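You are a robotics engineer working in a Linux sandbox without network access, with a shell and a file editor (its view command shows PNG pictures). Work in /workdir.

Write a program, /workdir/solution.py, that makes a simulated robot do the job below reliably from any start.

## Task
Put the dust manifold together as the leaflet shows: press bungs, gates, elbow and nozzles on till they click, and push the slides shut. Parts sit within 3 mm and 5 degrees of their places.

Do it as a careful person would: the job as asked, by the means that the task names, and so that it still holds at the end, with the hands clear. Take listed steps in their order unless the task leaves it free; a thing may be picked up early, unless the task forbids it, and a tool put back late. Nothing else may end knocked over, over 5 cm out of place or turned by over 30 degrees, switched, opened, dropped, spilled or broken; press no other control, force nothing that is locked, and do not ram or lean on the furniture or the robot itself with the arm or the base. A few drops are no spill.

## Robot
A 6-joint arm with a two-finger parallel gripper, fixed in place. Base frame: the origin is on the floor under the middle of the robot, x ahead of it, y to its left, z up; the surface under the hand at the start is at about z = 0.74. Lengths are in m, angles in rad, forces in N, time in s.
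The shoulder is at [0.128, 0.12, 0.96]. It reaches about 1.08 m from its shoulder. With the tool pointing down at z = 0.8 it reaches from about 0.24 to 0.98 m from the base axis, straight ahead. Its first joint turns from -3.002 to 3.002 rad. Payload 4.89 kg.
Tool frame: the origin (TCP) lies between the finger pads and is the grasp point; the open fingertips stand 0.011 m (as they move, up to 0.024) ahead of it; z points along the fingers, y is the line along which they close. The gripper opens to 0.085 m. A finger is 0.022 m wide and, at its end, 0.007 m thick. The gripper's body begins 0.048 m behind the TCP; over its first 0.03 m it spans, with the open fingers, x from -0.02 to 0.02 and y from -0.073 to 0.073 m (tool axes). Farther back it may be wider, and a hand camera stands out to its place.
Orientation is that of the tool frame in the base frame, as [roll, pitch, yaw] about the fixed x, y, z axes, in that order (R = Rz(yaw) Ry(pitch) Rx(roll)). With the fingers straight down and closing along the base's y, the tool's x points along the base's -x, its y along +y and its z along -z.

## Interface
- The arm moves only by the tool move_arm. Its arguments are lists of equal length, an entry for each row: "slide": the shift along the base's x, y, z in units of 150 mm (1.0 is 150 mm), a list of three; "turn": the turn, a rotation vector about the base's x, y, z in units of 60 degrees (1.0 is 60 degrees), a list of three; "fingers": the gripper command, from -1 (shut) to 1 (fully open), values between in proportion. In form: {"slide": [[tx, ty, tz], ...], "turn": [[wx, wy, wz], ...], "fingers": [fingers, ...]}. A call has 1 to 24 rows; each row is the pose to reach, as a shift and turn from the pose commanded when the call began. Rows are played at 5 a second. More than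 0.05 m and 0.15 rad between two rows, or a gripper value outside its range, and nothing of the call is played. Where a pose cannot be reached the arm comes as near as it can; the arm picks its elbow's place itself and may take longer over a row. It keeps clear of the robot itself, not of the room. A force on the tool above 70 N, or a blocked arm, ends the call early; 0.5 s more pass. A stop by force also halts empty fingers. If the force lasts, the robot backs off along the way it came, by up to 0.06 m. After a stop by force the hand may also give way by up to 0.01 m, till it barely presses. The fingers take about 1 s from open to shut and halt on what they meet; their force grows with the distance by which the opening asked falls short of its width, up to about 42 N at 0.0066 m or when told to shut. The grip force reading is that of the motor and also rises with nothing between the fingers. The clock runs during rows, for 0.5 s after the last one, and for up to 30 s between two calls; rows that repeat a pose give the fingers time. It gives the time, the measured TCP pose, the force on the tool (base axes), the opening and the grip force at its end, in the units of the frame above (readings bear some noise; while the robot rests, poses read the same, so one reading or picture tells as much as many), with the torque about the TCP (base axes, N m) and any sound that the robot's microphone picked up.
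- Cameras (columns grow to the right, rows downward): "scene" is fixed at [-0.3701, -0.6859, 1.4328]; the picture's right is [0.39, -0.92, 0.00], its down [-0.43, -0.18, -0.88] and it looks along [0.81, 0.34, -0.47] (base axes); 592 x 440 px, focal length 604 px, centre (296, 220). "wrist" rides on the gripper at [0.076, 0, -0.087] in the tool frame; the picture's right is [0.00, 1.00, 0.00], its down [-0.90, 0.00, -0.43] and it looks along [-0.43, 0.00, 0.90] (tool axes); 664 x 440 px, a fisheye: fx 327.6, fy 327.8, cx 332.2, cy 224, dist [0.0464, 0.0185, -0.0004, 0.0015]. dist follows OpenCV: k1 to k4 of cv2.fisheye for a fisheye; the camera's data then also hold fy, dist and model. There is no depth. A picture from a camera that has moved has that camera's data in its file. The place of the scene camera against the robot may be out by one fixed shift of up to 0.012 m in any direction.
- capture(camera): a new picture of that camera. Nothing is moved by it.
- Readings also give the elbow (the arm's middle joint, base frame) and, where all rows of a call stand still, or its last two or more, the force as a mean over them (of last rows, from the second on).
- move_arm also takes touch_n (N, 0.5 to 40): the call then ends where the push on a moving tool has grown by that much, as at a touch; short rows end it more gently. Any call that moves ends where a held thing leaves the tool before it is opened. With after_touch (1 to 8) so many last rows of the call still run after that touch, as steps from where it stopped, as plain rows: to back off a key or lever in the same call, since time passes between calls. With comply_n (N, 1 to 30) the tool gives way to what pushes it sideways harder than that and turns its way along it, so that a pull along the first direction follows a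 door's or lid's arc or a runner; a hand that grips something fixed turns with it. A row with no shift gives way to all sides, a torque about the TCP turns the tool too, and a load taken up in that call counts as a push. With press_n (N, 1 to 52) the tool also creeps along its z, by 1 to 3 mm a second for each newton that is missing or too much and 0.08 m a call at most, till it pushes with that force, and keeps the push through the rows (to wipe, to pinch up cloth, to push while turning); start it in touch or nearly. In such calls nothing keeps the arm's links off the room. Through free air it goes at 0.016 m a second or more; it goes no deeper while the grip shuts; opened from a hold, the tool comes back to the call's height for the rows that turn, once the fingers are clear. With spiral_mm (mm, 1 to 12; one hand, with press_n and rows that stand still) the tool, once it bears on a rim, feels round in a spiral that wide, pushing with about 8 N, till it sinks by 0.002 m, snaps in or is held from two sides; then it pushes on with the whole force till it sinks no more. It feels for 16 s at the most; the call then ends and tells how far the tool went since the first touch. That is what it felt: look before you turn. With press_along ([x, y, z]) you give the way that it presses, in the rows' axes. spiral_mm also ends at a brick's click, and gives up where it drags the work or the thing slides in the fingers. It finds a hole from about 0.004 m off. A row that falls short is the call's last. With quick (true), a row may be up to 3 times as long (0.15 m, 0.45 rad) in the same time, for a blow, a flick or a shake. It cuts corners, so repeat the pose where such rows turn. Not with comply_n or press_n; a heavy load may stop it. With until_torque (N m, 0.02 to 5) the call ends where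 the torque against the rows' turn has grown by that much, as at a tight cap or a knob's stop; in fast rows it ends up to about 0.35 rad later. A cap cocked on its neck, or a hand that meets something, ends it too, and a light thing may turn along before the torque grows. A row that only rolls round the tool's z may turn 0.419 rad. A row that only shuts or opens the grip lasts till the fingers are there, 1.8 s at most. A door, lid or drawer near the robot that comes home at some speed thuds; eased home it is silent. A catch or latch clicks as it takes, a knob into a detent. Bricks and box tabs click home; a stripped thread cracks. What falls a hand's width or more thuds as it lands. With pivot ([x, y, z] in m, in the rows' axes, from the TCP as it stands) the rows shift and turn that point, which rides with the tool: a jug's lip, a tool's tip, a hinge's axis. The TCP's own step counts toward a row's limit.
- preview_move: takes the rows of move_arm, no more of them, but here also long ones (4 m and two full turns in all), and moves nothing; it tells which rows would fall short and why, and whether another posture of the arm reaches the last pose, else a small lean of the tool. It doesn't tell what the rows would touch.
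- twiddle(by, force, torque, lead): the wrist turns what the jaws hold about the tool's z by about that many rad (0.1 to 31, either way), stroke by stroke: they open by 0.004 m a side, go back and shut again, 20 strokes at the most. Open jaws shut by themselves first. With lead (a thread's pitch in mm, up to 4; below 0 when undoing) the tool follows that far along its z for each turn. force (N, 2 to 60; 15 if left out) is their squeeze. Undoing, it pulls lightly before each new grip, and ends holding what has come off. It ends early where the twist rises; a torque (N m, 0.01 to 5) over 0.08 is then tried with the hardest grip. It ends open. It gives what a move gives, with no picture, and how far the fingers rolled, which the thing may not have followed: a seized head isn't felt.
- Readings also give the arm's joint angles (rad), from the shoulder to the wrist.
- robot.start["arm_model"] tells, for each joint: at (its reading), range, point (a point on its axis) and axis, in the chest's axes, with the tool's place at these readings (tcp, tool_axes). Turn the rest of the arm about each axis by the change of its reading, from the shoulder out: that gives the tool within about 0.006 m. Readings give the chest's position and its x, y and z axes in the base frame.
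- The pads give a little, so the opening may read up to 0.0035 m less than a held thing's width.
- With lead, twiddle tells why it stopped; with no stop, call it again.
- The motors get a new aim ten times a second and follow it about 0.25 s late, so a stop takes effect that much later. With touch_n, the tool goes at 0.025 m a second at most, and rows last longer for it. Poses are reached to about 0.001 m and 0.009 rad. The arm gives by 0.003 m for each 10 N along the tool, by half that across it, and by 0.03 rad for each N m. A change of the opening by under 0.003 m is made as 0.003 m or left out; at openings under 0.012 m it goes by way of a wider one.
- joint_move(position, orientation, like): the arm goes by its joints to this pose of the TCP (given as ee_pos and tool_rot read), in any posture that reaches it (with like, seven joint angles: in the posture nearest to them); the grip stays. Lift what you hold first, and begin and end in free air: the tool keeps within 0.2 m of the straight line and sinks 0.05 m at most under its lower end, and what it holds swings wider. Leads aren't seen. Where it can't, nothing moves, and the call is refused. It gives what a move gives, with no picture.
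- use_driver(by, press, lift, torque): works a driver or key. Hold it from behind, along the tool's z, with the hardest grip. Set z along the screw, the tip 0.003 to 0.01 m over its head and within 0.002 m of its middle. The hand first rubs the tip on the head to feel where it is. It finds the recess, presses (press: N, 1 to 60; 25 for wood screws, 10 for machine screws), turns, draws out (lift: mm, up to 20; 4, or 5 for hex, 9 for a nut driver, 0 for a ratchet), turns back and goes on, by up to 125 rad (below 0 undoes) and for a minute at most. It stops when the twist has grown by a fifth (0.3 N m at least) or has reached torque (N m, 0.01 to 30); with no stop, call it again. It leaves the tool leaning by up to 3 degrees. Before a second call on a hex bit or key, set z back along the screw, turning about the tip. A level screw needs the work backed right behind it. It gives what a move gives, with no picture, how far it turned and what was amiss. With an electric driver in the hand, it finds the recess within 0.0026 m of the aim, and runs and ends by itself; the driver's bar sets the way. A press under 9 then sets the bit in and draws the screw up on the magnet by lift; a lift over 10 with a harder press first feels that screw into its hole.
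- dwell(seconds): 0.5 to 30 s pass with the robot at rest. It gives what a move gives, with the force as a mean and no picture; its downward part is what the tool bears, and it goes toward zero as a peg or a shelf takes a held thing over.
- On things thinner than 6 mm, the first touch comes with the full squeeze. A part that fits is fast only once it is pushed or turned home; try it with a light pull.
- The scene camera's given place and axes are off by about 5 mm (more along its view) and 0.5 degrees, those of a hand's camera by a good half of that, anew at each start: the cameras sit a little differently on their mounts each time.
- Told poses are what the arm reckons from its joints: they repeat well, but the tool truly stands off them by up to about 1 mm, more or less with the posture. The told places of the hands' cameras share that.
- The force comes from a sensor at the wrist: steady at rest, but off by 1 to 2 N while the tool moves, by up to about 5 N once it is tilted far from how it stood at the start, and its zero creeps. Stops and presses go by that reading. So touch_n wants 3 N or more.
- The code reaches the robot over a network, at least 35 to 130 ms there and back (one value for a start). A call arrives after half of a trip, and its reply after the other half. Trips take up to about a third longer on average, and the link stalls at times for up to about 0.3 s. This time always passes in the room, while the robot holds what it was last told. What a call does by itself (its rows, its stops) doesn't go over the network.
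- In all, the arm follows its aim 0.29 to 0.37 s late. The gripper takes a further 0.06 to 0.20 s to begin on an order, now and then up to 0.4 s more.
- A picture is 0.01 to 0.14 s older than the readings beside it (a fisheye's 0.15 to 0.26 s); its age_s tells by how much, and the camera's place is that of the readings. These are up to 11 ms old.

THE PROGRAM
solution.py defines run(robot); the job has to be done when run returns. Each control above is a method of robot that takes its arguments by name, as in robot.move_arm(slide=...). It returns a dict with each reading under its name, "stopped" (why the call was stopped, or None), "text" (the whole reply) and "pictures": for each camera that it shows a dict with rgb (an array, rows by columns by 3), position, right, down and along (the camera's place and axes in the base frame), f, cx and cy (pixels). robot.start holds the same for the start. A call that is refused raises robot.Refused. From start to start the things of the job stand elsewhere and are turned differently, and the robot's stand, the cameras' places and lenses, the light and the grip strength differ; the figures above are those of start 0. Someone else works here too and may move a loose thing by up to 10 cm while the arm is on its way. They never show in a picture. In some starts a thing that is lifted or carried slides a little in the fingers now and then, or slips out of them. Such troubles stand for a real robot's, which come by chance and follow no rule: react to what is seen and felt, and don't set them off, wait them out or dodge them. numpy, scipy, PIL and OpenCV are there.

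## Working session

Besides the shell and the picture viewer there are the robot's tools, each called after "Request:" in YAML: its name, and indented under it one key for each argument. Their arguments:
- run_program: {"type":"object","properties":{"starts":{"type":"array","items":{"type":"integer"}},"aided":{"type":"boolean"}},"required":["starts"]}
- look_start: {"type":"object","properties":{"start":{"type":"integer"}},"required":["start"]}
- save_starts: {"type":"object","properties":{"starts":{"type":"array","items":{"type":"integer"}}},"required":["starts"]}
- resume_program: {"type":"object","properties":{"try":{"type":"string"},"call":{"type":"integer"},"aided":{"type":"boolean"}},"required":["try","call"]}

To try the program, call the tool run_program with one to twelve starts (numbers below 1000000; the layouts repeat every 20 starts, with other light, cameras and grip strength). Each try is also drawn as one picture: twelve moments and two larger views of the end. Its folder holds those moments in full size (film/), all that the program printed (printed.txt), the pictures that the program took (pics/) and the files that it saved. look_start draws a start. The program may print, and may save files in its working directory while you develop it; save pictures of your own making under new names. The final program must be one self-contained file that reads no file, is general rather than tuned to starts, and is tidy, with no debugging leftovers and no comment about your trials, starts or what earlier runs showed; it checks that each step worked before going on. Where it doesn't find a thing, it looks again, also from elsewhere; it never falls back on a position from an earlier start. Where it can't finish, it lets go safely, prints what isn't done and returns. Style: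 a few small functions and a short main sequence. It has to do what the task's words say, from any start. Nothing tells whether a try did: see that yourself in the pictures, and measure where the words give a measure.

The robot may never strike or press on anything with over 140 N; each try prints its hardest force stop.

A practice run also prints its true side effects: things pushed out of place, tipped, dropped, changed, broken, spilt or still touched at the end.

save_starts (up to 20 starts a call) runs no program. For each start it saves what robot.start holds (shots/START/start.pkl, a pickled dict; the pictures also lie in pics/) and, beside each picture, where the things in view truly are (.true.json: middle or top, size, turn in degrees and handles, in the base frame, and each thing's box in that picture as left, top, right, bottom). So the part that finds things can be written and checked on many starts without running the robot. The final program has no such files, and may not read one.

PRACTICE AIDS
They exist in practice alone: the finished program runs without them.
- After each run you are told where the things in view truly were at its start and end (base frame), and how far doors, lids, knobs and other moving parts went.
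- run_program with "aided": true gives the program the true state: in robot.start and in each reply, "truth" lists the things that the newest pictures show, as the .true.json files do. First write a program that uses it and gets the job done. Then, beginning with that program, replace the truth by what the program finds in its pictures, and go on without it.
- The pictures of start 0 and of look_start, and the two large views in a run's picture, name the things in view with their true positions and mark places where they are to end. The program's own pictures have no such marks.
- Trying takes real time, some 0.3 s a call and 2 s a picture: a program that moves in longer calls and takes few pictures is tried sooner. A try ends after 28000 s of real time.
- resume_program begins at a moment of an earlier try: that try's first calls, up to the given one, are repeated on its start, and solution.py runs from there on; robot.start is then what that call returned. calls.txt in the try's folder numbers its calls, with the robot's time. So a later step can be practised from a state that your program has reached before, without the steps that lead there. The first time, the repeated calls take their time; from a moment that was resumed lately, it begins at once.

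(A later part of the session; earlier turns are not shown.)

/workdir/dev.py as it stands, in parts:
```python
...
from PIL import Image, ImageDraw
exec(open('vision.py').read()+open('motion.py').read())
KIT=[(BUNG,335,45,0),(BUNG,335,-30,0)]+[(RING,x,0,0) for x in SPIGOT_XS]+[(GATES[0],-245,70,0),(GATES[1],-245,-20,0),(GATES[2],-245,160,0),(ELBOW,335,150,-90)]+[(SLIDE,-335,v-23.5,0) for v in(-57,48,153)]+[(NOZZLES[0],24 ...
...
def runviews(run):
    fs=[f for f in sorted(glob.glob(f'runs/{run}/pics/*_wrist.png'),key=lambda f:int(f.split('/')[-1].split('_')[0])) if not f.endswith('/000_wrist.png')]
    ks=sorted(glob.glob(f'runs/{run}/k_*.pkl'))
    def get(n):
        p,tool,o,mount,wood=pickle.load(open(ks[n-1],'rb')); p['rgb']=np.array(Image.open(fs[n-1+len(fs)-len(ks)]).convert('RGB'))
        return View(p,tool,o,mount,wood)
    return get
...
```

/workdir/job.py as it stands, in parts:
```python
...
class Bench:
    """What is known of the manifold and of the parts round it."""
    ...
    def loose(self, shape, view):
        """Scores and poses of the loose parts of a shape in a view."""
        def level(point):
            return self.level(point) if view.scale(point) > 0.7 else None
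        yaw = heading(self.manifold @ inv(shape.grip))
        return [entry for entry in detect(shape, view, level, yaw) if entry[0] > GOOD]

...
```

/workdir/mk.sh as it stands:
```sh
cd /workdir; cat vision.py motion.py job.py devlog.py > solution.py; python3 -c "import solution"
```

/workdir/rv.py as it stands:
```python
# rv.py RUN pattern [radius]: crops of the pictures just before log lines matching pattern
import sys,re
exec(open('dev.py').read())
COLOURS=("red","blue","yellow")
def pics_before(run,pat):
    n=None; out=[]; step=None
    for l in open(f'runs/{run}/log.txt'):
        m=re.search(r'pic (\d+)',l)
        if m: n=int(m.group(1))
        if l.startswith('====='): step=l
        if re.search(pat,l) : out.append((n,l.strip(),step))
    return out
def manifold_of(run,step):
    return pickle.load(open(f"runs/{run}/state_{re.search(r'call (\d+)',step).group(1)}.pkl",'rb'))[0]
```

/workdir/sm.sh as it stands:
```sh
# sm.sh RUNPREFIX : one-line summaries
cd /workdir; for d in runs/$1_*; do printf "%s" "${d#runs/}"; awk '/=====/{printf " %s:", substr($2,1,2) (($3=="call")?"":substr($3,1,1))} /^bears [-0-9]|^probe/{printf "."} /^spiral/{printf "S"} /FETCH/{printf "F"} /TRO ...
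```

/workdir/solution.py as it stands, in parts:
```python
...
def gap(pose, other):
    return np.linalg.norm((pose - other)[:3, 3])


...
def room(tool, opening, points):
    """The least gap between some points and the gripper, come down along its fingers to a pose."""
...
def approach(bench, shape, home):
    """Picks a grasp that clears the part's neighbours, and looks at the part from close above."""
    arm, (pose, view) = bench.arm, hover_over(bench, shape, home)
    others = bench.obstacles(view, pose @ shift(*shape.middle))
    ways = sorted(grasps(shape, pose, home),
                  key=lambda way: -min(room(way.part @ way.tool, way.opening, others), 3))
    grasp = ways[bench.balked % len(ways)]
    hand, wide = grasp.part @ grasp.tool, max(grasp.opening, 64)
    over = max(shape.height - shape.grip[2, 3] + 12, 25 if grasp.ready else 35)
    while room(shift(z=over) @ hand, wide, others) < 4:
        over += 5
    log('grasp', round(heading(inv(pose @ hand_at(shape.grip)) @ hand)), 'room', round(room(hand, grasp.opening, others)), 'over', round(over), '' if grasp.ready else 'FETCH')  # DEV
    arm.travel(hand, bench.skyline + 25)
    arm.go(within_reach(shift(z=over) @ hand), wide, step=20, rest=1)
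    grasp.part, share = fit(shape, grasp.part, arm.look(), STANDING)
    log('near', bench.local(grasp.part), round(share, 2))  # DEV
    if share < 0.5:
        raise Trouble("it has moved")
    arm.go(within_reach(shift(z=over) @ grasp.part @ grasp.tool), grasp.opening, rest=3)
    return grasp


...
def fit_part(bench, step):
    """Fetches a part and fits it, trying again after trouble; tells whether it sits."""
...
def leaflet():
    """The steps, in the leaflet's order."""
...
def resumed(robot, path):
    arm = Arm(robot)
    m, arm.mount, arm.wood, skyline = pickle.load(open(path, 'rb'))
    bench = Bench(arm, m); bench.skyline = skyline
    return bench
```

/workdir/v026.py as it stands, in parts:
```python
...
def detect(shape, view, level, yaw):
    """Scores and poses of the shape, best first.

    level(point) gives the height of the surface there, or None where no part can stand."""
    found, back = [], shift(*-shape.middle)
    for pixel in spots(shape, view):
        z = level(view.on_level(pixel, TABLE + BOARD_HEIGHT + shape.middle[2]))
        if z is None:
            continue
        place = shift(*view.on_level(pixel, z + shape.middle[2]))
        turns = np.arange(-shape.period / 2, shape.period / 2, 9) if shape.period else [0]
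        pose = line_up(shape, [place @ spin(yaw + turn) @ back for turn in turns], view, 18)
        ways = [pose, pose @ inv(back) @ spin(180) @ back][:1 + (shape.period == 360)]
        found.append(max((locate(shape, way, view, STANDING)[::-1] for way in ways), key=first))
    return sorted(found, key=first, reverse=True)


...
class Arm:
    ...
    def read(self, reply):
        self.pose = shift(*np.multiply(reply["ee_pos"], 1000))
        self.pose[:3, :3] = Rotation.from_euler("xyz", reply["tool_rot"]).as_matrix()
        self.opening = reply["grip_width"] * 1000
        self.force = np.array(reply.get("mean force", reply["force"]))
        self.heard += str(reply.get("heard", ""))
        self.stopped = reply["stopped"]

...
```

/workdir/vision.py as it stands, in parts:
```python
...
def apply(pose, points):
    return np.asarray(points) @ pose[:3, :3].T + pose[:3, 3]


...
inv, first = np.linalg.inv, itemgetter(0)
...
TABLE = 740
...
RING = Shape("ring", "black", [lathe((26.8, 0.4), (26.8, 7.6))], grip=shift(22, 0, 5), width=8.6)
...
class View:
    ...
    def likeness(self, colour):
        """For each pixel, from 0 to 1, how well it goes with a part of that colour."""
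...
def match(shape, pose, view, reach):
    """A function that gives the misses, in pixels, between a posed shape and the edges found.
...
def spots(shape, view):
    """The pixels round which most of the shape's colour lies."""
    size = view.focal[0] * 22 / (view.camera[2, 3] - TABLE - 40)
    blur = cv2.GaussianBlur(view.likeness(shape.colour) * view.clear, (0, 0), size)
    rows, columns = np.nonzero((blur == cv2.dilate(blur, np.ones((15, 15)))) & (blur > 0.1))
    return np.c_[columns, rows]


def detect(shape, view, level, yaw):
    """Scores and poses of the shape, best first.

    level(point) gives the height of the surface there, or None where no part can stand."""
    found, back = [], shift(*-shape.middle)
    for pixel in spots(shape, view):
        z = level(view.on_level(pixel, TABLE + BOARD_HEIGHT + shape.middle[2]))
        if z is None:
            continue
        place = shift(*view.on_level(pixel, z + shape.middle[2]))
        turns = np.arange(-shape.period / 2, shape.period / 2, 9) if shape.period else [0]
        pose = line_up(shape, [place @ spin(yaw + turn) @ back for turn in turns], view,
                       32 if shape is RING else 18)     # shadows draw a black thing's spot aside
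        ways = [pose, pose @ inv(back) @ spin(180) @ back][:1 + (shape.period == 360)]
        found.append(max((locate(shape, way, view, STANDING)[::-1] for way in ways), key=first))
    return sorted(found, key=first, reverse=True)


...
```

View /workdir/v/a.png

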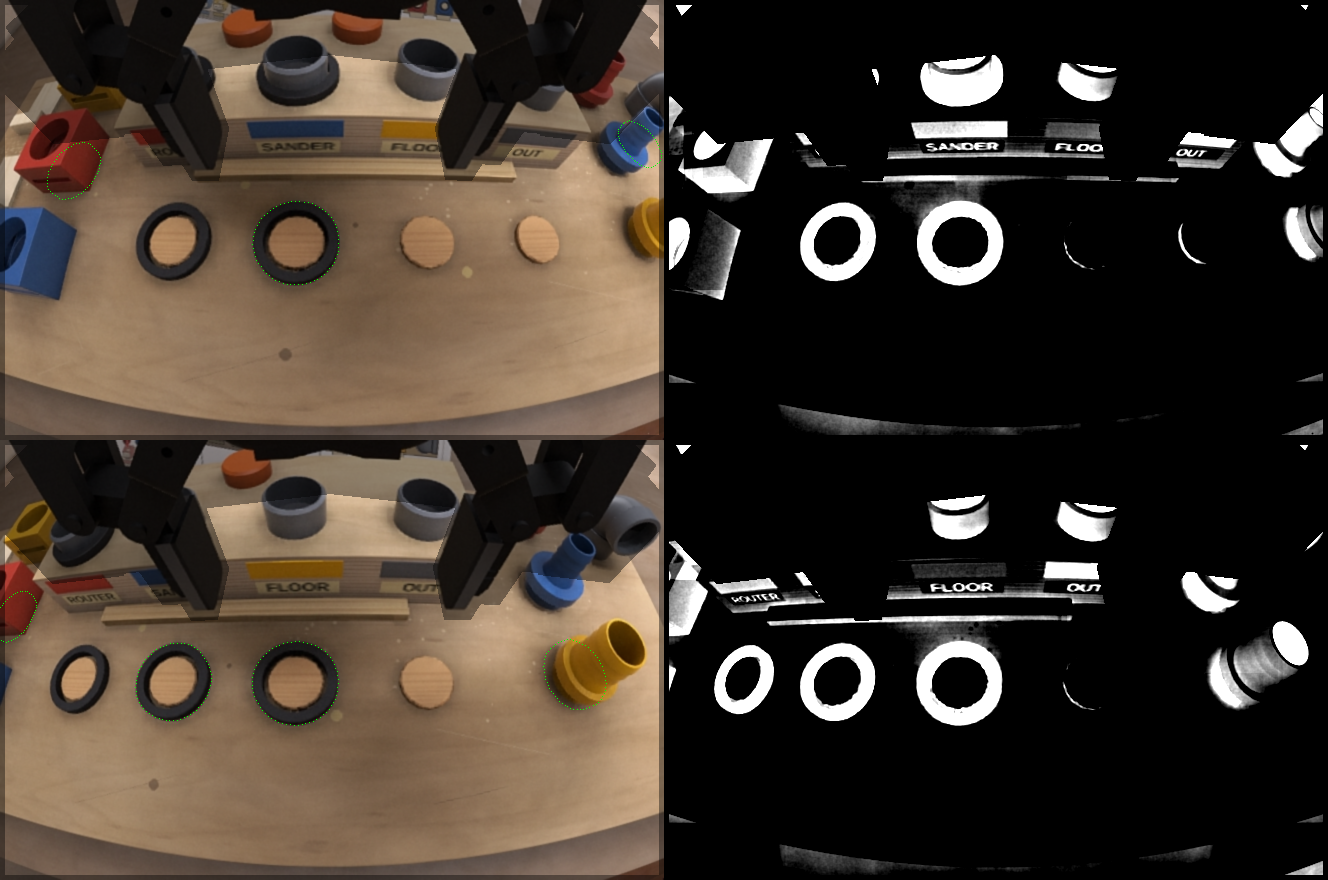

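```bash
cd /workdir && python - <<'E'
def sub(f,a,b):
    s=open(f).read(); assert s.count(a)==1,(f,a,s.count(a)); open(f,'w').write(s.replace(a,b))
sub('vision.py','''view,
                       32 if shape is RING else 18)     # shadows draw a black thing's spot aside
''','''view, 18)
''')
E
cat > t13.py <<'E'
exec(open('rv.py').read()); exec(open('job.py').read())
log=lambda *a:None
old=spots
def new(shape, view):
    size = view.focal[0] * 22 / (view.camera[2, 3] - TABLE - 40)
    like = view.likeness(shape.colour)
    if shape is RING:
        like, size = cv2.morphologyEx(like, cv2.MORPH_BLACKHAT, np.ones((int(2.2 * size),) * 2)), size / 2
    blur = cv2.GaussianBlur(like * view.clear, (0, 0), size)
    rows, columns = np.nonzero((blur == cv2.dilate(blur, np.ones((15, 15)))) & (blur > (0.3 if shape is RING else 0.1)))
    return np.c_[columns, rows]
tot={}
for d in sorted(glob.glob('runs/02[56]_*'))[int(sys.argv[1])::2]:
    run=d[5:]; g=runviews(run); out=[]
    hov=[(n,l,st) for n,l,st in pics_before(run,r"^hover ring")][:4]
    st=pics_before(run,r"^find bung")[0]
    for n,l,st in [(st[0]-1,'survey',st[2])]+hov:
        m=manifold_of(run,st); b=Bench(None,m); v=g(n); row=[]
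        for name,f in (('old',old),('new',new)):
            spots=f; t=time.time(); r=b.loose(RING,v); t=time.time()-t
            ps=[apply(inv(m),p[:3,3]) for s,p in r]
            good={int(round((p[0]+126)/84)) for p in ps if abs(p[1]+96)<3 and abs((p[0]+126+42)%84-42)<3}
            bad=[np.round(p[:2]) for p in ps if not(abs(p[1]+96)<3 and abs((p[0]+126+42)%84-42)<3)]
            row.append(f"{len(good)}"+(f"+{bad}" if bad else '')); T=tot.setdefault(name,[0,0,0]); T[0]+=len(good); T[1]+=len(bad); T[2]+=t
        out.append('/'.join(row))
    print(run,' '.join(out))
print(tot)
E
(python t13.py 0 > o0.txt & python t13.py 1 > o1.txt; wait); cat o0.txt o1.txt
```

```text
025_start32 0+[array([ 126., -100.]), array([  41., -100.]), array([ -44., -100.])]/0+[array([  41., -100.]), array([ -44., -100.])] 3/1 2/1 2/1 1/1
025_start34 3/2 2/1 2/1 2/1 1/1
025_start36 0+[array([ 126., -102.]), array([  41., -103.]), array([ -45., -103.])]/0+[array([  41., -103.]), array([ -45., -103.])] 2/1 2/1 2/1 1/0
025_start38 2+[array([-38., -93.])]/1+[array([-38., -93.])] 2/1 2/1 2/1 1/1
025_start40 3/2 2/1 3/1 2/1 2/1
025_start43 3/2 3/1 2/1 2/1 1/0
026_start40 3/2 3/1 2/1 2/1 1/1
026_start46 3/2 2/1 2/1 2/1 2/1
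026_start48 0+[array([-38., -96.]), array([129., -96.]), array([ 46., -96.])]/0+[array([-38., -96.]), array([ 46., -96.])] 2/1 2/1 0/1 0/1
026_start50 3/2 2/1 2/1 2+[array([-301., -102.])]/1 1/1
026_start52 0+[array([ 39., -96.]), array([123., -96.]), array([-45., -96.])]/0+[array([ 39., -96.]), array([-45., -96.])] 3/1 3/1 2/1 2/1
026_start55 0+[array([ 128., -101.]), array([  42., -100.]), array([ -43., -100.])]/0+[array([  42., -100.]), array([ -43., -100.])] 3/1 0+[array([-43., -99.]), array([ 41., -99.])]/0+[array([ 41., -99.])] 2/1 1/0
{'old': [109, 19, 11.334559679031372], 'new': [57, 12, 14.133920907974243]}
025_start33 0+[array([ 37., -97.]), array([120., -96.]), array([-47., -97.])]/0+[array([ 37., -97.]), array([-47., -97.])] 3/1 2/1 2/1 1/1
025_start35 0+[array([ 42., -92.]), array([126., -92.]), array([-43., -92.])]/0+[array([ 42., -92.]), array([-43., -92.])] 3/1 2/1 1/1 1/0
025_start37 0+[array([-40., -93.]), array([126., -93.]), array([ 43., -93.])]/0+[array([-40., -93.]), array([ 43., -93.])] 2/1 2/1 2/1 1/0
025_start39 3/2 2/1 2/1 2/1 1/0
025_start41 2+[array([123., -93.])]/2 1/1 1/1 1/1 2/1
025_start44 3/2 3/1 2/1 2/1 1/1
026_start45 3/2 3/1 2/1 2/1 1/1
026_start47 2+[array([127., -99.])]/2 3/1 3/1 2/1 2+[array([-301., -103.])]/1
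026_start49 3/2 3/1 2/1 2/1 1/1
026_start51 3/2 3/1 2/1 2/1 1/0
026_start53 3/2 3/1 2/1 2/1 1/1
026_start64 3/2 3/1 2/1 2/1 1/1
{'old': [117, 12, 11.407188415527344], 'new': [62, 6, 14.062232971191406]}
```

```bash
cd /workdir && grep -c 'hover.* \[\]' runs/02[156]*/log.txt | grep -v ':0'; grep -h 'hover.* \[\]' runs/02[156]*/log.txt | sort | uniq -c
python - <<'E'
s=open('t13.py').read()
a=s.index('def new'); b=s.index('tot={}')
s=s[:a]+'''def new(shape, view):
    size = view.focal[0] * 22 / (view.camera[2, 3] - TABLE - 40)
    like = view.likeness(shape.colour)
    _, _, stats, middles = cv2.connectedComponentsWithStats(np.uint8(like < 0.5), connectivity=4)
    return middles[(stats[:, 4] > 0.2 * size ** 2) & (stats[:, 4] < 4 * size ** 2)]
'''+s[b:]
s=s.replace("abs(p[1]+96)<3","abs(p[1]+96)<9").replace("%84-42)<3","%84-42)<9")
open('t13.py','w').write(s)
E
(python t13.py 0 > o0.txt & python t13.py 1 > o1.txt; wait); cat o0.txt o1.txt
```

```text
runs/025_start34/log.txt:1
runs/025_start36/log.txt:7
runs/025_start40/log.txt:1
runs/025_start41/log.txt:4
runs/026_start46/log.txt:6
runs/026_start48/log.txt:3
      1 hover elbow []
     21 hover ring []
025_start32 3/3 3/4 2/3 2/2 1/1
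025_start34 3/3 2/4 2/3 2/2 1/1
025_start36 3/3 2/4 2/3 2/2 1/2
025_start38 3/3 2/4 2/3 2/2 1/1
025_start40 3/3 2/4 3/4 2/3 2/2
025_start43 3/3 3/4 2/3 2/2 1/1
026_start40 3/3 3/4 2/3 2/2 1/1
026_start46 3/3 2/4 2/4 2/4 2/4
026_start48 3/3 2/4 2/3 0/2 0/2
026_start50 3/3 2/4 2/3 3/2 1/1
026_start52 3/3 3/4 3/4 2/3 2/2
026_start55 3/3 3/4 2/3 2/2 1/1
{'old': [128, 0, 11.54654574394226], 'new': [170, 0, 5.9873998165130615]}
025_start33 3/3 3/4 2/3 2/2 1/1
025_start35 3/3 3/4 2/3 1/2 1/1
025_start37 3/3 2/4 2/3 2/2 1/1
025_start39 3/3 2/4 2/3 2/2 1/1
025_start41 3/3 1/4 1/4 1/4 2/4
025_start44 3/3 3/4 2/3 2/2 1/1
026_start45 3/3 3/4 2/3 2/2 1/1
026_start47 3/3 3/4 3/4 2/3 3/2
026_start49 3/3 3/4 2/3 2/2 1/1
026_start51 3/3 3/4 2/3 2/2 1/1
026_start53 3/3 3/4 2/3 2/2 1/1
026_start64 3/3 3/4 2/3 2/2 1/1
{'old': [129, 0, 12.797509908676147], 'new': [165, 0, 6.158523797988892]}
```

```bash
cd /workdir && python - <<'E'
def sub(f,a,b):
    s=open(f).read(); assert s.count(a)==1,(f,a,s.count(a)); open(f,'w').write(s.replace(a,b))
sub('vision.py','''    """The pixels round which most of the shape's colour lies."""
    size = view.focal[0] * 22 / (view.camera[2, 3] - TABLE - 40)
    blur = cv2.GaussianBlur(view.likeness(shape.colour) * view.clear, (0, 0), size)
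''','''    """The pixels round which the shape's colour gathers or, for a ring, closes."""
    size = view.focal[0] * 22 / (view.camera[2, 3] - TABLE - 40)
    like = view.likeness(shape.colour)
    if shape is RING:
        patches = [cv2.connectedComponentsWithStats(np.uint8(like < limit), connectivity=4)
                   for limit in (0.4, 0.9)]
        return [middle for _, _, stats, middles in patches
                for area, middle in zip(stats[:, 4], middles) if 0.2 < area / size ** 2 < 4]
    blur = cv2.GaussianBlur(like * view.clear, (0, 0), size)
''')
E
sh mk.sh
cat > t14.py <<'E'
exec(open('rv.py').read()); exec(open('job.py').read())
log=lambda *a:None
for d in sorted(glob.glob('runs/02[156]_*')):
    run=d[5:]; txt=open(d+'/log.txt').read(); g=None
    for n,l,st in pics_before(run,r"^TROUBLE.*(left the tool|moved|missed)"):
        if 'ring' not in st: continue
        g=g or runviews(run); b=Bench(None,manifold_of(run,st)); print(run,l[:40])
        for k in range(n+2,n+6):
            print('  ',k,sorted({tuple(int(x) for x in np.round(apply(inv(b.manifold),p[:3,3])[:2]))+(round(float(s),1),) for s,p in b.loose(RING,g(k))}))
E
python t14.py
```

```text
021_start30 TROUBLE the arm stopped in row 5: the he
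   31 [(-126, -97, 1.0), (-37, -96, 0.5)]
   32 [(-125, -96, 1.0), (-37, -96, 0.9)]
   33 [(-36, -95, 0.7)]
   34 [(-126, -96, 1.0), (-37, -95, 0.6)]
025_start36 TROUBLE the arm stopped in row 5: the he
   31 [(-126, -99, 1.0), (-38, -96, 0.6)]
   32 [(-125, -97, 1.0), (-37, -94, 0.9)]
   33 [(-38, -92, 0.8)]
   34 [(-126, -97, 1.0), (-37, -93, 0.7), (-37, -92, 0.7)]
025_start41 TROUBLE the arm stopped in row 5: the he
   33 [(-126, -98, 1.0), (-42, -98, 1.0), (42, -97, 1.0)]
   34 [(-125, -96, 1.0), (-41, -96, 1.0), (43, -96, 1.0), (145, -99, 1.0)]
   35 [(-40, -95, 1.0), (43, -95, 1.0), (143, -98, 0.7)]
   36 [(-126, -95, 0.4), (-42, -95, 1.0), (42, -95, 1.0), (143, -98, 0.5)]
026_start47 TROUBLE the arm stopped in row 5: the he
   22 [(-126, -96, 1.0), (-42, -96, 1.0), (42, -96, 1.0)]
   23 [(-126, -96, 1.0), (-125, -96, 1.0), (-42, -96, 1.0), (42, -96, 0.9), (126, -95, 0.9)]
   24 [(-40, -96, 1.0), (43, -96, 1.0), (126, -95, 1.0)]
   25 [(-126, -96, 0.9), (-42, -96, 1.0), (42, -96, 1.0), (125, -94, 0.9)]
026_start52 TROUBLE the arm stopped in row 5: the he
   27 [(-126, -95, 1.0), (-42, -94, 1.0), (42, -94, 1.0)]
   28 [(-126, -96, 1.0), (-42, -96, 1.0), (42, -96, 0.9), (125, -95, 0.9)]
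   29 [(-42, -96, 1.0), (42, -96, 1.0), (126, -95, 1.0)]
   30 [(-127, -96, 0.6), (-43, -96, 1.0), (42, -96, 1.0), (125, -95, 0.9)]
```

```bash
cd /workdir && cat > st2.py <<'E'
import glob,re
for f in sorted(glob.glob('runs/0[12]*_*/log.txt')):
    L=open(f).read().split('\n'); name=None; picks=0
    for i,l in enumerate(L):
        if l.startswith('====='): name=l.split(' call')[0][6:]
        if l.startswith('near'): picks+=1
        if l.startswith('   #') and 'held thing left' in l:
            z=lambda s: re.search(r'\[(.*?)\]',s).group(1).split()
            print(f[5:-8],name,'pick',picks,'z',z(L[i-1])[2] if '[' in L[i-1] else '', '->',z(l)[2], re.search(r't\d+',l).group(0))
        m=re.match(r'held \[(.*?)\|(.*?)\]',l)
        if m and (max(abs(float(x)) for x in m.group(1).split())>3 ): print('      slid',f[5:-8],name,'pick',picks,l)
E
python st2.py
```

```text
012_start1 bung pick 1 z 797.3 -> 882. t45
013_start1 ring pick 5 z 873.6 -> 873.2 t174
      slid 013_start1 red gate pick 8 held [0.1 -0.3 -4.9 | -0.1 -0.2 -0.3] 0.91
013_start1 blue gate pick 9 z 801.9 -> 881.9 t284
015_start1 None pick 1 z 785.3 -> 875.5 t421
019_start15 red gate pick 8 z 803.2 -> 886.3 t262
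      slid 019_start15 red gate pick 9 held [0.2 0.3 -3.9 | -0.2 -0.1 -0.1] 0.96
021_start30 ring pick 5 z 789.5 -> 854.9 t172
021_start30 blue gate pick 9 z 801.8 -> 910.1 t286
      slid 021_start30 blue gate pick 10 held [-0.3 -0.3 -3.4 | 0.1 -0.4 0.0] 0.86
      slid 021_start30 yellow gate pick 11 held [-0.9 -0.0 -8.6 | -0.0 0.9 -0.0] 0.88
021_start31 slide pick 14 z 926.7 -> 926.7 t532
025_start32 slide pick 11 z 784.1 -> 866.6 t390
025_start35 bung pick 2 z 797.6 -> 881.8 t85
      slid 025_start35 elbow pick 12 held [-1.0 -0.1 -5.4 | 0.0 1.3 0.0] 0.97
025_start36 ring pick 5 z 788.8 -> 873.3 t182
025_start41 ring pick 3 z 788.7 -> 873. t166
025_start41 yellow gate pick 10 z 801.6 -> 907.4 t486
      slid 025_start41 slide pick 15 held [0.4 4.0 -3.6 | 0.1 0.0 0.0] 0.78
025_start43 slide pick 13 z 784.6 -> 897.9 t458
025_start43 slide pick 15 z 784.1 -> 879.7 t536
026_start47 ring pick 3 z 789. -> 872.3 t133
      slid 026_start48 red gate pick 7 held [0.0 0.3 -3.7 | 1.1 -0.0 -0.0] 0.9
      slid 026_start48 yellow gate pick 9 held [-0.3 0.2 -3.7 | 0.4 -0.0 -0.1] 0.89
026_start52 ring pick 4 z 788.9 -> 862.4 t159
026_start53 slide pick 12 z 784.6 -> 894.2 t516
      slid 026_start53 slide pick 15 held [-0.2 -3.1 1.4 | -3.9 0.0 0.4] 0.84
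      slid 026_start53 red nozzle pick 16 held [-0.7 7.1 -0.1 | 6.9 -0.0 -0.0] 0.75
      slid 026_start53 yellow nozzle pick 19 held [0.2 0.5 -3.4 | 0.6 0.0 0.0] 0.93
```

```bash
cd /workdir && sh mk.sh && python - <<'E'
s=open('solution.py').read()
a="    grasp = ways[bench.balked % len(ways)]\n"
assert a in s
s=s.replace(a,a+'''    if gap(pose, bench.bare) > 60 and not bench.balked:
        clear = [way for way in ways if room(way.part @ way.tool, way.opening, others) >= 3] or ways[:1]
        grasp = clear[RNG.integers(len(clear))]
        log('random', np.round(grasp.tool[:2, 3]), grasp.opening - shape.width)
''')
s+="\nRNG = np.random.default_rng()\n"
open('solution.py','w').write(s)
E
python -c "import solution"
```

```text
(no output)
```

Request:
run_program:
  starts: [49,46,48,53]

```text
start 49: the program ran to its end; ended at 889 s after 509 calls; force stops 0; side effects: none; picture: runs/027_start49/film.png
truly, at the start (base frame, m): sealing ring middle [0.824, -0.053, 0.763], turned -135.0 degrees; sealing ring middle [0.765, -0.112, 0.763], turned -135.0 degrees; sealing ring middle [0.706, -0.171, 0.763], turned -135.0 degrees; sealing ring middle [0.646, -0.231, 0.763], turned -135.0 degrees; gate slide middle [1.081, -0.013, 0.768], turned -135.0 degrees; gate slide middle [1.007, 0.061, 0.768], turned -135.0 degrees; gate slide middle [0.932, 0.135, 0.768], turned -135.0 degrees; red gate middle [0.958, -0.018, 0.779], turned -135.0 degrees; red hose nozzle middle [0.675, -0.428, 0.789], turned -135.0 degrees; blue gate middle [0.894, 0.046, 0.779], turned -135.0 degrees; blue hose nozzle middle [0.619, -0.371, 0.789], turned -135.0 degrees; yellow gate middle [1.022, -0.082, 0.779], turned -135.0 degrees; yellow hose nozzle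 middle [0.562, -0.315, 0.789], turned -135.0 degrees; pipe elbow middle [0.599, -0.479, 0.797], turned 135.0 degrees; bung middle [0.53, -0.41, 0.772], turned -135.0 degrees; bung middle [0.477, -0.357, 0.772], turned -135.0 degrees
truly, at the end (base frame, m): sealing ring middle [0.715, -0.299, 0.813], turned -109.0 degrees; sealing ring middle [0.774, -0.239, 0.813], turned -106.0 degrees; sealing ring middle [0.833, -0.18, 0.813], turned -109.0 degrees; sealing ring middle [0.893, -0.121, 0.813], turned -110.0 degrees; gate slide middle [0.77, -0.235, 0.844], turned -135.0 degrees; gate slide middle [0.829, -0.176, 0.844], turned -135.0 degrees; gate slide middle [0.889, -0.116, 0.844], turned -135.0 degrees; red gate middle [0.893, -0.121, 0.838], turned -135.0 degrees; red hose nozzle middle [0.893, -0.121, 0.874], turned 135.0 degrees; blue gate middle [0.834, -0.18, 0.838], turned -135.0 degrees; blue hose nozzle middle [0.834, -0.18, 0.874], turned 165.0 degrees; yellow gate middle [0.774, -0.24, 0.838], turned -135.0 degrees; yellow hose nozzle middle [0.774, -0.24, 0.874], turned -135.0 degrees; pipe elbow middle [0.709, -0.304, 0.855], turned -135.0 degrees; bung middle [0.844, -0.25, 0.811], turned 165.0 degrees; bung middle [0.904, -0.191, 0.811], turned -165.0 degrees
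slide: it has moved
The manifold is put together.

start 46: the program ran to its end; ended at 899 s after 488 calls; force stops 0; side effects: none; picture: runs/027_start46/film.png
truly, at the start (base frame, m): sealing ring middle [0.86, -0.159, 0.763], turned -135.0 degrees; sealing ring middle [0.8, -0.218, 0.763], turned -135.0 degrees; sealing ring middle [0.741, -0.277, 0.763], turned -135.0 degrees; sealing ring middle [0.682, -0.337, 0.763], turned -135.0 degrees; gate slide middle [1.116, -0.119, 0.768], turned -135.0 degrees; gate slide middle [1.042, -0.045, 0.768], turned -135.0 degrees; gate slide middle [0.968, 0.029, 0.768], turned -135.0 degrees; red gate middle [0.993, -0.124, 0.779], turned -135.0 degrees; red hose nozzle middle [0.711, -0.534, 0.789], turned -135.0 degrees; blue gate middle [0.93, -0.06, 0.779], turned -135.0 degrees; blue hose nozzle middle [0.654, -0.477, 0.789], turned -135.0 degrees; yellow gate middle [1.057, -0.188, 0.779], turned -135.0 degrees; yellow hose nozzle middle [0.597, -0.421, 0.789], turned -135.0 degrees; pipe elbow middle [0.634, -0.585, 0.797], turned 135.0 degrees; bung middle [0.566, -0.516, 0.772], turned -135.0 degrees; bung middle [0.513, -0.463, 0.772], turned -135.0 degrees
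truly, at the end (base frame, m): sealing ring middle [0.751, -0.405, 0.813], turned -41.0 degrees; sealing ring middle [0.81, -0.345, 0.813], turned -80.0 degrees; sealing ring middle [0.869, -0.286, 0.813], turned -167.0 degrees; sealing ring middle [0.928, -0.227, 0.813], turned -103.0 degrees; gate slide middle [0.805, -0.341, 0.844], turned -135.0 degrees; gate slide middle [0.864, -0.282, 0.844], turned -135.0 degrees; gate slide middle [0.924, -0.222, 0.844], turned -135.0 degrees; red gate middle [0.928, -0.227, 0.838], turned -135.0 degrees; red hose nozzle middle [0.928, -0.227, 0.874], turned -165.0 degrees; blue gate middle [0.869, -0.286, 0.838], turned -135.0 degrees; blue hose nozzle middle [0.869, -0.286, 0.874], turned -135.0 degrees; yellow gate middle [0.81, -0.346, 0.838], turned -135.0 degrees; yellow hose nozzle middle [0.81, -0.346, 0.874], turned -104.0 degrees; pipe elbow middle [0.745, -0.411, 0.855], turned -135.0 degrees; bung middle [0.88, -0.356, 0.811], turned -105.0 degrees; bung middle [0.939, -0.297, 0.811], turned -166.0 degrees
The manifold is put together.

start 48: the program ran to its end; ended at 774 s after 466 calls; force stops 0; side effects: none; picture: runs/027_start48/film.png
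truly, at the start (base frame, m): sealing ring middle [0.718, -0.158, 0.763], turned -135.0 degrees; sealing ring middle [0.659, -0.218, 0.763], turned -135.0 degrees; sealing ring middle [0.6, -0.277, 0.763], turned -135.0 degrees; sealing ring middle [0.54, -0.337, 0.763], turned -135.0 degrees; gate slide middle [0.901, -0.045, 0.768], turned -135.0 degrees; gate slide middle [0.826, 0.029, 0.768], turned -135.0 degrees; red gate middle [0.852, -0.124, 0.779], turned -135.0 degrees; red hose nozzle middle [0.569, -0.534, 0.789], turned -135.0 degrees; blue gate middle [0.788, -0.06, 0.779], turned -135.0 degrees; blue hose nozzle middle [0.513, -0.477, 0.789], turned -135.0 degrees; yellow gate middle [0.916, -0.187, 0.779], turned -135.0 degrees; yellow hose nozzle middle [0.456, -0.421, 0.789], turned -135.0 degrees; pipe elbow middle [0.493, -0.585, 0.797], turned 135.0 degrees; bung middle [0.424, -0.516, 0.772], turned -135.0 degrees; bung middle [0.371, -0.463, 0.772], turned -135.0 degrees; oak drawer pull middle [0.117, -0.739, 0.754], turned 42.0 degrees
truly, at the end (base frame, m): sealing ring middle [0.609, -0.405, 0.813], turned -45.0 degrees; sealing ring middle [0.667, -0.346, 0.813], turned -168.0 degrees; sealing ring middle [0.786, -0.228, 0.813], turned -77.0 degrees; gate slide middle [0.663, -0.342, 0.844], turned -135.0 degrees; gate slide middle [0.723, -0.282, 0.844], turned -135.0 degrees; gate slide middle [0.782, -0.223, 0.844], turned -135.0 degrees; red gate middle [0.787, -0.227, 0.838], turned -135.0 degrees; red hose nozzle middle [0.787, -0.227, 0.874], turned -140.0 degrees; blue gate middle [0.727, -0.287, 0.838], turned -135.0 degrees; blue hose nozzle middle [0.727, -0.287, 0.874], turned 165.0 degrees; yellow gate middle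 [0.668, -0.346, 0.838], turned -135.0 degrees; yellow hose nozzle middle [0.668, -0.346, 0.874], turned -165.0 degrees; pipe elbow middle [0.603, -0.411, 0.855], turned -135.0 degrees; bung middle [0.738, -0.357, 0.811], turned -104.0 degrees; bung middle [0.797, -0.297, 0.811], turned -76.0 degrees; manifold box middle [0.715, -0.333, 0.795], turned -135.0 degrees
The manifold is put together.

start 53: the program ran to its end; ended at 832 s after 473 calls; force stops 0; side effects: none; picture: runs/027_start53/film.png
truly, at the start (base frame, m): sealing ring middle [0.648, -0.088, 0.763], turned -135.0 degrees; sealing ring middle [0.588, -0.147, 0.763], turned -135.0 degrees; sealing ring middle [0.529, -0.206, 0.763], turned -135.0 degrees; sealing ring middle [0.47, -0.266, 0.763], turned -135.0 degrees; gate slide middle [0.904, -0.048, 0.768], turned -135.0 degrees; gate slide middle [0.83, 0.026, 0.768], turned -135.0 degrees; gate slide middle [0.756, 0.1, 0.768], turned -135.0 degrees; red gate middle [0.781, -0.053, 0.779], turned -135.0 degrees; red hose nozzle middle [0.499, -0.463, 0.789], turned -135.0 degrees; blue gate middle [0.718, 0.011, 0.779], turned -135.0 degrees; blue hose nozzle middle [0.442, -0.407, 0.789], turned -135.0 degrees; yellow gate middle [0.845, -0.117, 0.779], turned -135.0 degrees; yellow hose nozzle middle [0.385, -0.35, 0.789], turned -135.0 degrees; pipe elbow middle [0.422, -0.514, 0.797], turned 135.0 degrees; bung middle [0.354, -0.445, 0.772], turned -135.0 degrees; bung middle [0.301, -0.392, 0.772], turned -135.0 degrees
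truly, at the end (base frame, m): sealing ring middle [0.537, -0.335, 0.813], turned -47.0 degrees; sealing ring middle [0.596, -0.276, 0.813], turned -106.0 degrees; sealing ring middle [0.656, -0.216, 0.813], turned -137.0 degrees; sealing ring middle [0.715, -0.156, 0.813], turned -77.0 degrees; gate slide middle [0.592, -0.271, 0.844], turned -135.0 degrees; gate slide middle [0.651, -0.211, 0.844], turned -135.0 degrees; gate slide middle [0.711, -0.151, 0.844], turned -135.0 degrees; red gate middle [0.715, -0.156, 0.838], turned -135.0 degrees; red hose nozzle middle [0.715, -0.156, 0.874], turned 133.0 degrees; blue gate middle [0.656, -0.216, 0.838], turned -135.0 degrees; blue hose nozzle middle [0.656, -0.216, 0.874], turned -164.0 degrees; yellow gate middle [0.597, -0.275, 0.838], turned -135.0 degrees; yellow hose nozzle middle [0.597, -0.275, 0.874], turned -45.0 degrees; pipe elbow middle [0.532, -0.34, 0.855], turned -135.0 degrees; bung middle [0.667, -0.286, 0.811], turned -105.0 degrees; bung middle [0.726, -0.226, 0.811], turned 167.0 degrees
slide: the arm stopped in row 5: the held thing left the tool; the commanded pose is now the measured one
The manifold is put together.
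```

```bash
cd /workdir && sh mk.sh; sh sm.sh 027; for s in 49 46 48 53; do grep -v '^   #' runs/027_start$s/log.txt | sed -n '/===== red gate/,/===== elbow/p' | grep -E '^(random|grasp|hover|TROUBLE)' | cut -c1-70 | tr '\n' ';'; echo; echo; done
```

```text
027_start46 bu:.S bu:. ri:. ri:. ri:. ri:. reg:F. blg:F. yeg:F. el:. sl:.p0.3(0.67) sl:F.p-0.3(0.6) sl:F.p0.0(0.58) ren:. bln:. yen:.
027_start48 bu:. bu:. ri:. ri:. ri:. ri:. reg:F. blg:F. yeg:F. el:. sl:.p-0.1(0.6) sl:..p0.6(0.58) sl:..p-1.1(0.69) ren:. bln:... yen:.
027_start49 bu:. bu:. ri:. ri:. ri:.... ri:. reg:F. blg:F. yeg:F. el:. sl:T.p-0.0(0.78) sl:F.p0.3(0.6) sl:F.p0.4(0.71) ren:. bln:. yen:.
027_start53 bu:. bu:. ri:. ri:. ri:. ri:. reg:F. blg:F. yeg:F. el:. sl:.p0.0(0.71) sl:T.p0.1(0.58) sl:.p-0.3(0.6) ren:. bln:. yen:..
hover red gate ['[-244.9 -26.0 -50.0 | 0.0 0.0 -0.1]'];random [0. 0.] 12;grasp -90 room 16 over 35 FETCH;hover red gate ['[0.7 -161.9 -50.0 | 0.0 0.0 -0.1]'];grasp 0 room 116 over 30 ;hover blue gate ['[-244.5 -116.1 -50.0 | 0.0 0.0 0.0]'];random [14. -0.] 12;grasp -90 room 51 over 35 FETCH;hover blue gate ['[0.2 -161.6 -50.0 | 0.0 0.0 0.6]'];grasp 0 room 114 over 30 ;hover yellow gate ['[-244.9 64.2 -50.0 | 0.0 0.0 -0.1]'];random [ 0. -7.] 14.0;grasp 0 room 14 over 35 FETCH;hover yellow gate ['[-0.2 -162.4 -50.0 | 0.0 0.0 0.3]'];grasp 0 room 114 over 30 ;

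hover red gate ['[-245.0 -26.1 -50.0 | 0.0 0.0 -0.1]'];random [ 7. -0.] 20;grasp -90 room 10 over 35 FETCH;hover red gate ['[0.5 -161.2 -50.0 | 0.0 0.0 0.1]'];grasp 0 room 117 over 30 ;hover blue gate ['[-244.8 -115.9 -50.0 | 0.0 0.0 -0.1]'];random [0. 0.] 6.0;grasp -90 room 56 over 35 FETCH;hover blue gate ['[-0.1 -160.7 -50.0 | 0.0 0.0 0.6]'];grasp 0 room 113 over 30 ;hover yellow gate ['[-245.0 65.3 -50.0 | 0.0 0.0 -0.2]'];random [  0. -24.] 20;grasp 0 room 11 over 35 FETCH;hover yellow gate ['[-0.3 -162.5 -50.0 | 0.0 0.0 -0.0]'];grasp 0 room 114 over 30 ;

hover red gate ['[-244.9 -24.3 -50.0 | 0.0 0.0 -0.1]'];random [14. -0.] 6.0;grasp -90 room 18 over 35 FETCH;hover red gate ['[-0.0 -160.0 -50.0 | 0.0 0.0 0.7]'];grasp 0 room 112 over 30 ;hover blue gate ['[-245.3 -115.1 -50.0 | 0.0 0.0 0.2]'];random [0. 0.] 12;grasp 90 room 56 over 35 FETCH;hover blue gate ['[-0.1 -160.7 -50.0 | 0.0 0.0 0.2]'];grasp 0 room 112 over 30 ;hover yellow gate ['[-244.2 65.3 -50.0 | 0.0 0.0 -0.3]'];random [0. 0.] 12;grasp -90 room 56 over 35 FETCH;hover yellow gate ['[1.0 -161.0 -50.0 | 0.0 0.0 -0.2]'];grasp 0 room 112 over 30 ;

hover red gate ['[-245.6 -24.5 -50.0 | 0.0 0.0 -0.1]'];random [0. 0.] 6.0;grasp 90 room 18 over 35 FETCH;hover red gate ['[-1.0 -160.1 -50.0 | 0.0 0.0 0.1]'];grasp 0 room 114 over 30 ;hover blue gate ['[-245.8 -115.1 -50.0 | 0.0 0.0 0.0]'];random [14. -0.] 6.0;grasp -90 room 52 over 35 FETCH;hover blue gate ['[-0.2 -161.6 -50.0 | 0.0 0.0 0.3]'];grasp 0 room 113 over 30 ;hover yellow gate ['[-245.1 65.3 -50.0 | 0.0 0.0 -0.1]'];random [  0. -14.] 6.0;grasp 0 room 18 over 35 FETCH;hover yellow gate ['[-0.2 -162.0 -50.0 | 0.0 0.0 0.1]'];grasp 0 room 114 over 30 ;
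```

View /workdir/runs/027_start49/film.png

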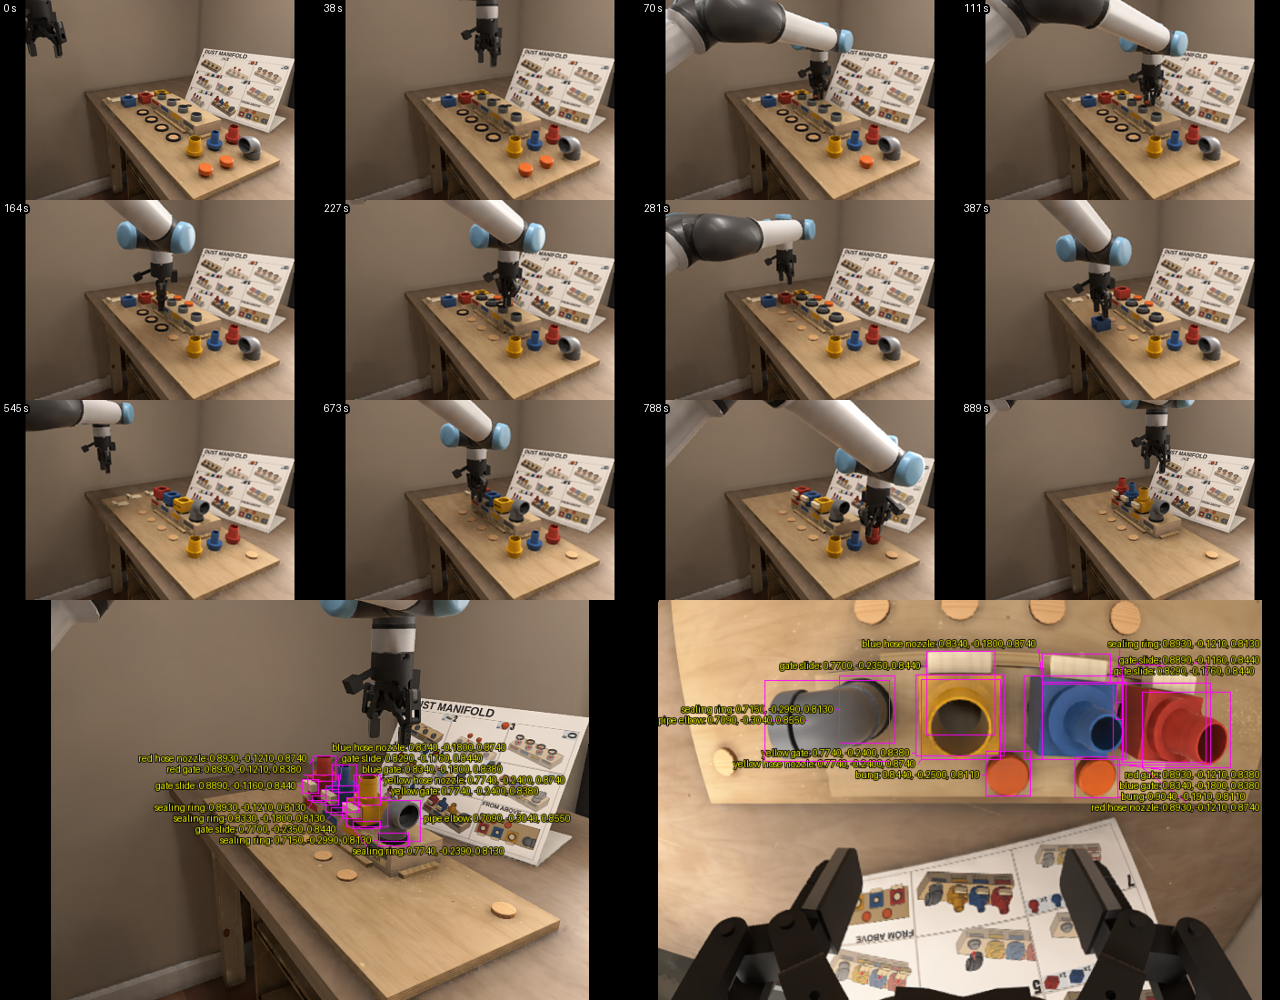

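```bash
cd /workdir && sed -n '/===== red gate/,/find red gate \[\]/p' runs/026_start49/log.txt | cut -c1-100; sh mk.sh; cat >> solution.py <<'E'

def run(robot):
    bench = resumed(robot, '/workdir/runs/026_start49/state_174.pkl')
    steps = leaflet()
    bench.fitted = [(s.part, bench.manifold @ s.seat_at @ s.part_at) for s in steps[:6]]
    print(fit_part(bench, steps[6]))
E
```

```text
===== red gate call 174 manifold [804.6 -209.8 809.3 | -0.0 -0.0 -135.2]
find red gate [('0.97', '[-244.6 -27.0 -50.0 | 0.0 0.0 -0.2]'), ('0.98', '[-244.2 -26.6 -50.0 | 0.0 
   #175 t306 n12 [958.8 -18.5 868. ] off [-0.2 -0.3 -0.5] F [-0.4  0.  -0.7] w85.1/85 g0 s802    
   #176 pic 41
hover red gate ['[-244.5 -27.1 -50.0 | 0.0 0.0 -0.1]']
grasp 0 room 22 over 30 
   #177 t312 n2 [958.5 -18.6 869. ] off [-0.4 -0.5  0.4] F [-0.2  0.  -0.9] w85.1/85 g0 s802    
   #178 t313 n3 [958.6 -18.5 831.4] off [-0.2 -0.3  0.4] F [-0.5 -0.2 -0.4] w68.4/68 g0 s797    
   #179 pic 42
near [-244.3 -26.5 -50.0 | 0.0 0.0 -0.3] 0.14
TROUBLE it has moved
   #180 pic 43
   #181 t315 n3 [958.7 -18.5 831.5] off [-0.1 -0.3  0.5] F [-0.6 -0.1 -0.4] w80.6/80 g0 s796    
   #182 t317 n2 [958.8 -18.7 868.1] off [-0.  -0.4 -0.4] F [-0.2 -0.1 -1. ] w80.6/80 g0 s802    
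find red gate []
```

Request:
resume_program:
  try: "026_start49"
  call: 182

```text
start 49: the program ran to its end; ended at 361 s after 30 calls; force stops 0; side effects: none; picture: runs/028_start49/film.png
truly, at the start (base frame, m): sealing ring middle [0.824, -0.053, 0.763], turned -135.0 degrees; sealing ring middle [0.765, -0.112, 0.763], turned -135.0 degrees; sealing ring middle [0.706, -0.171, 0.763], turned -135.0 degrees; sealing ring middle [0.646, -0.231, 0.763], turned -135.0 degrees; gate slide middle [1.081, -0.013, 0.768], turned -135.0 degrees; gate slide middle [1.007, 0.061, 0.768], turned -135.0 degrees; gate slide middle [0.932, 0.135, 0.768], turned -135.0 degrees; red gate middle [0.958, -0.018, 0.779], turned -135.0 degrees; red hose nozzle middle [0.675, -0.428, 0.789], turned -135.0 degrees; blue gate middle [0.894, 0.046, 0.779], turned -135.0 degrees; blue hose nozzle middle [0.619, -0.371, 0.789], turned -135.0 degrees; yellow gate middle [1.022, -0.082, 0.779], turned -135.0 degrees; yellow hose nozzle middle [0.562, -0.315, 0.789], turned -135.0 degrees; pipe elbow middle [0.599, -0.479, 0.797], turned 135.0 degrees; bung middle [0.53, -0.41, 0.772], turned -135.0 degrees; bung middle [0.477, -0.357, 0.772], turned -135.0 degrees
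truly, at the end (base frame, m): sealing ring middle [0.714, -0.298, 0.813], turned -138.0 degrees; sealing ring middle [0.774, -0.238, 0.813], turned -139.0 degrees; sealing ring middle [0.833, -0.179, 0.813], turned -140.0 degrees; sealing ring middle [0.893, -0.12, 0.813], turned -140.0 degrees; gate slide middle [1.081, -0.013, 0.768], turned -135.0 degrees; gate slide middle [1.007, 0.061, 0.768], turned -135.0 degrees; gate slide middle [0.932, 0.135, 0.768], turned -135.0 degrees; red gate middle [0.893, -0.12, 0.838], turned -135.0 degrees; red hose nozzle middle [0.675, -0.428, 0.789], turned -135.0 degrees; blue gate middle [0.895, 0.046, 0.779], turned -135.0 degrees; blue hose nozzle middle [0.619, -0.371, 0.789], turned -135.0 degrees; yellow gate middle [1.022, -0.082, 0.779], turned -135.0 degrees; yellow hose nozzle middle [0.562, -0.315, 0.789], turned -135.0 degrees; pipe elbow middle [0.599, -0.479, 0.797], turned 135.0 degrees; bung middle [0.844, -0.25, 0.811], turned -133.0 degrees; bung middle [0.904, -0.19, 0.811], turned -135.0 degrees
True
```

```bash
cd /workdir && sh mk.sh; ls v | head -30
```

```text
a.png
b.png
```

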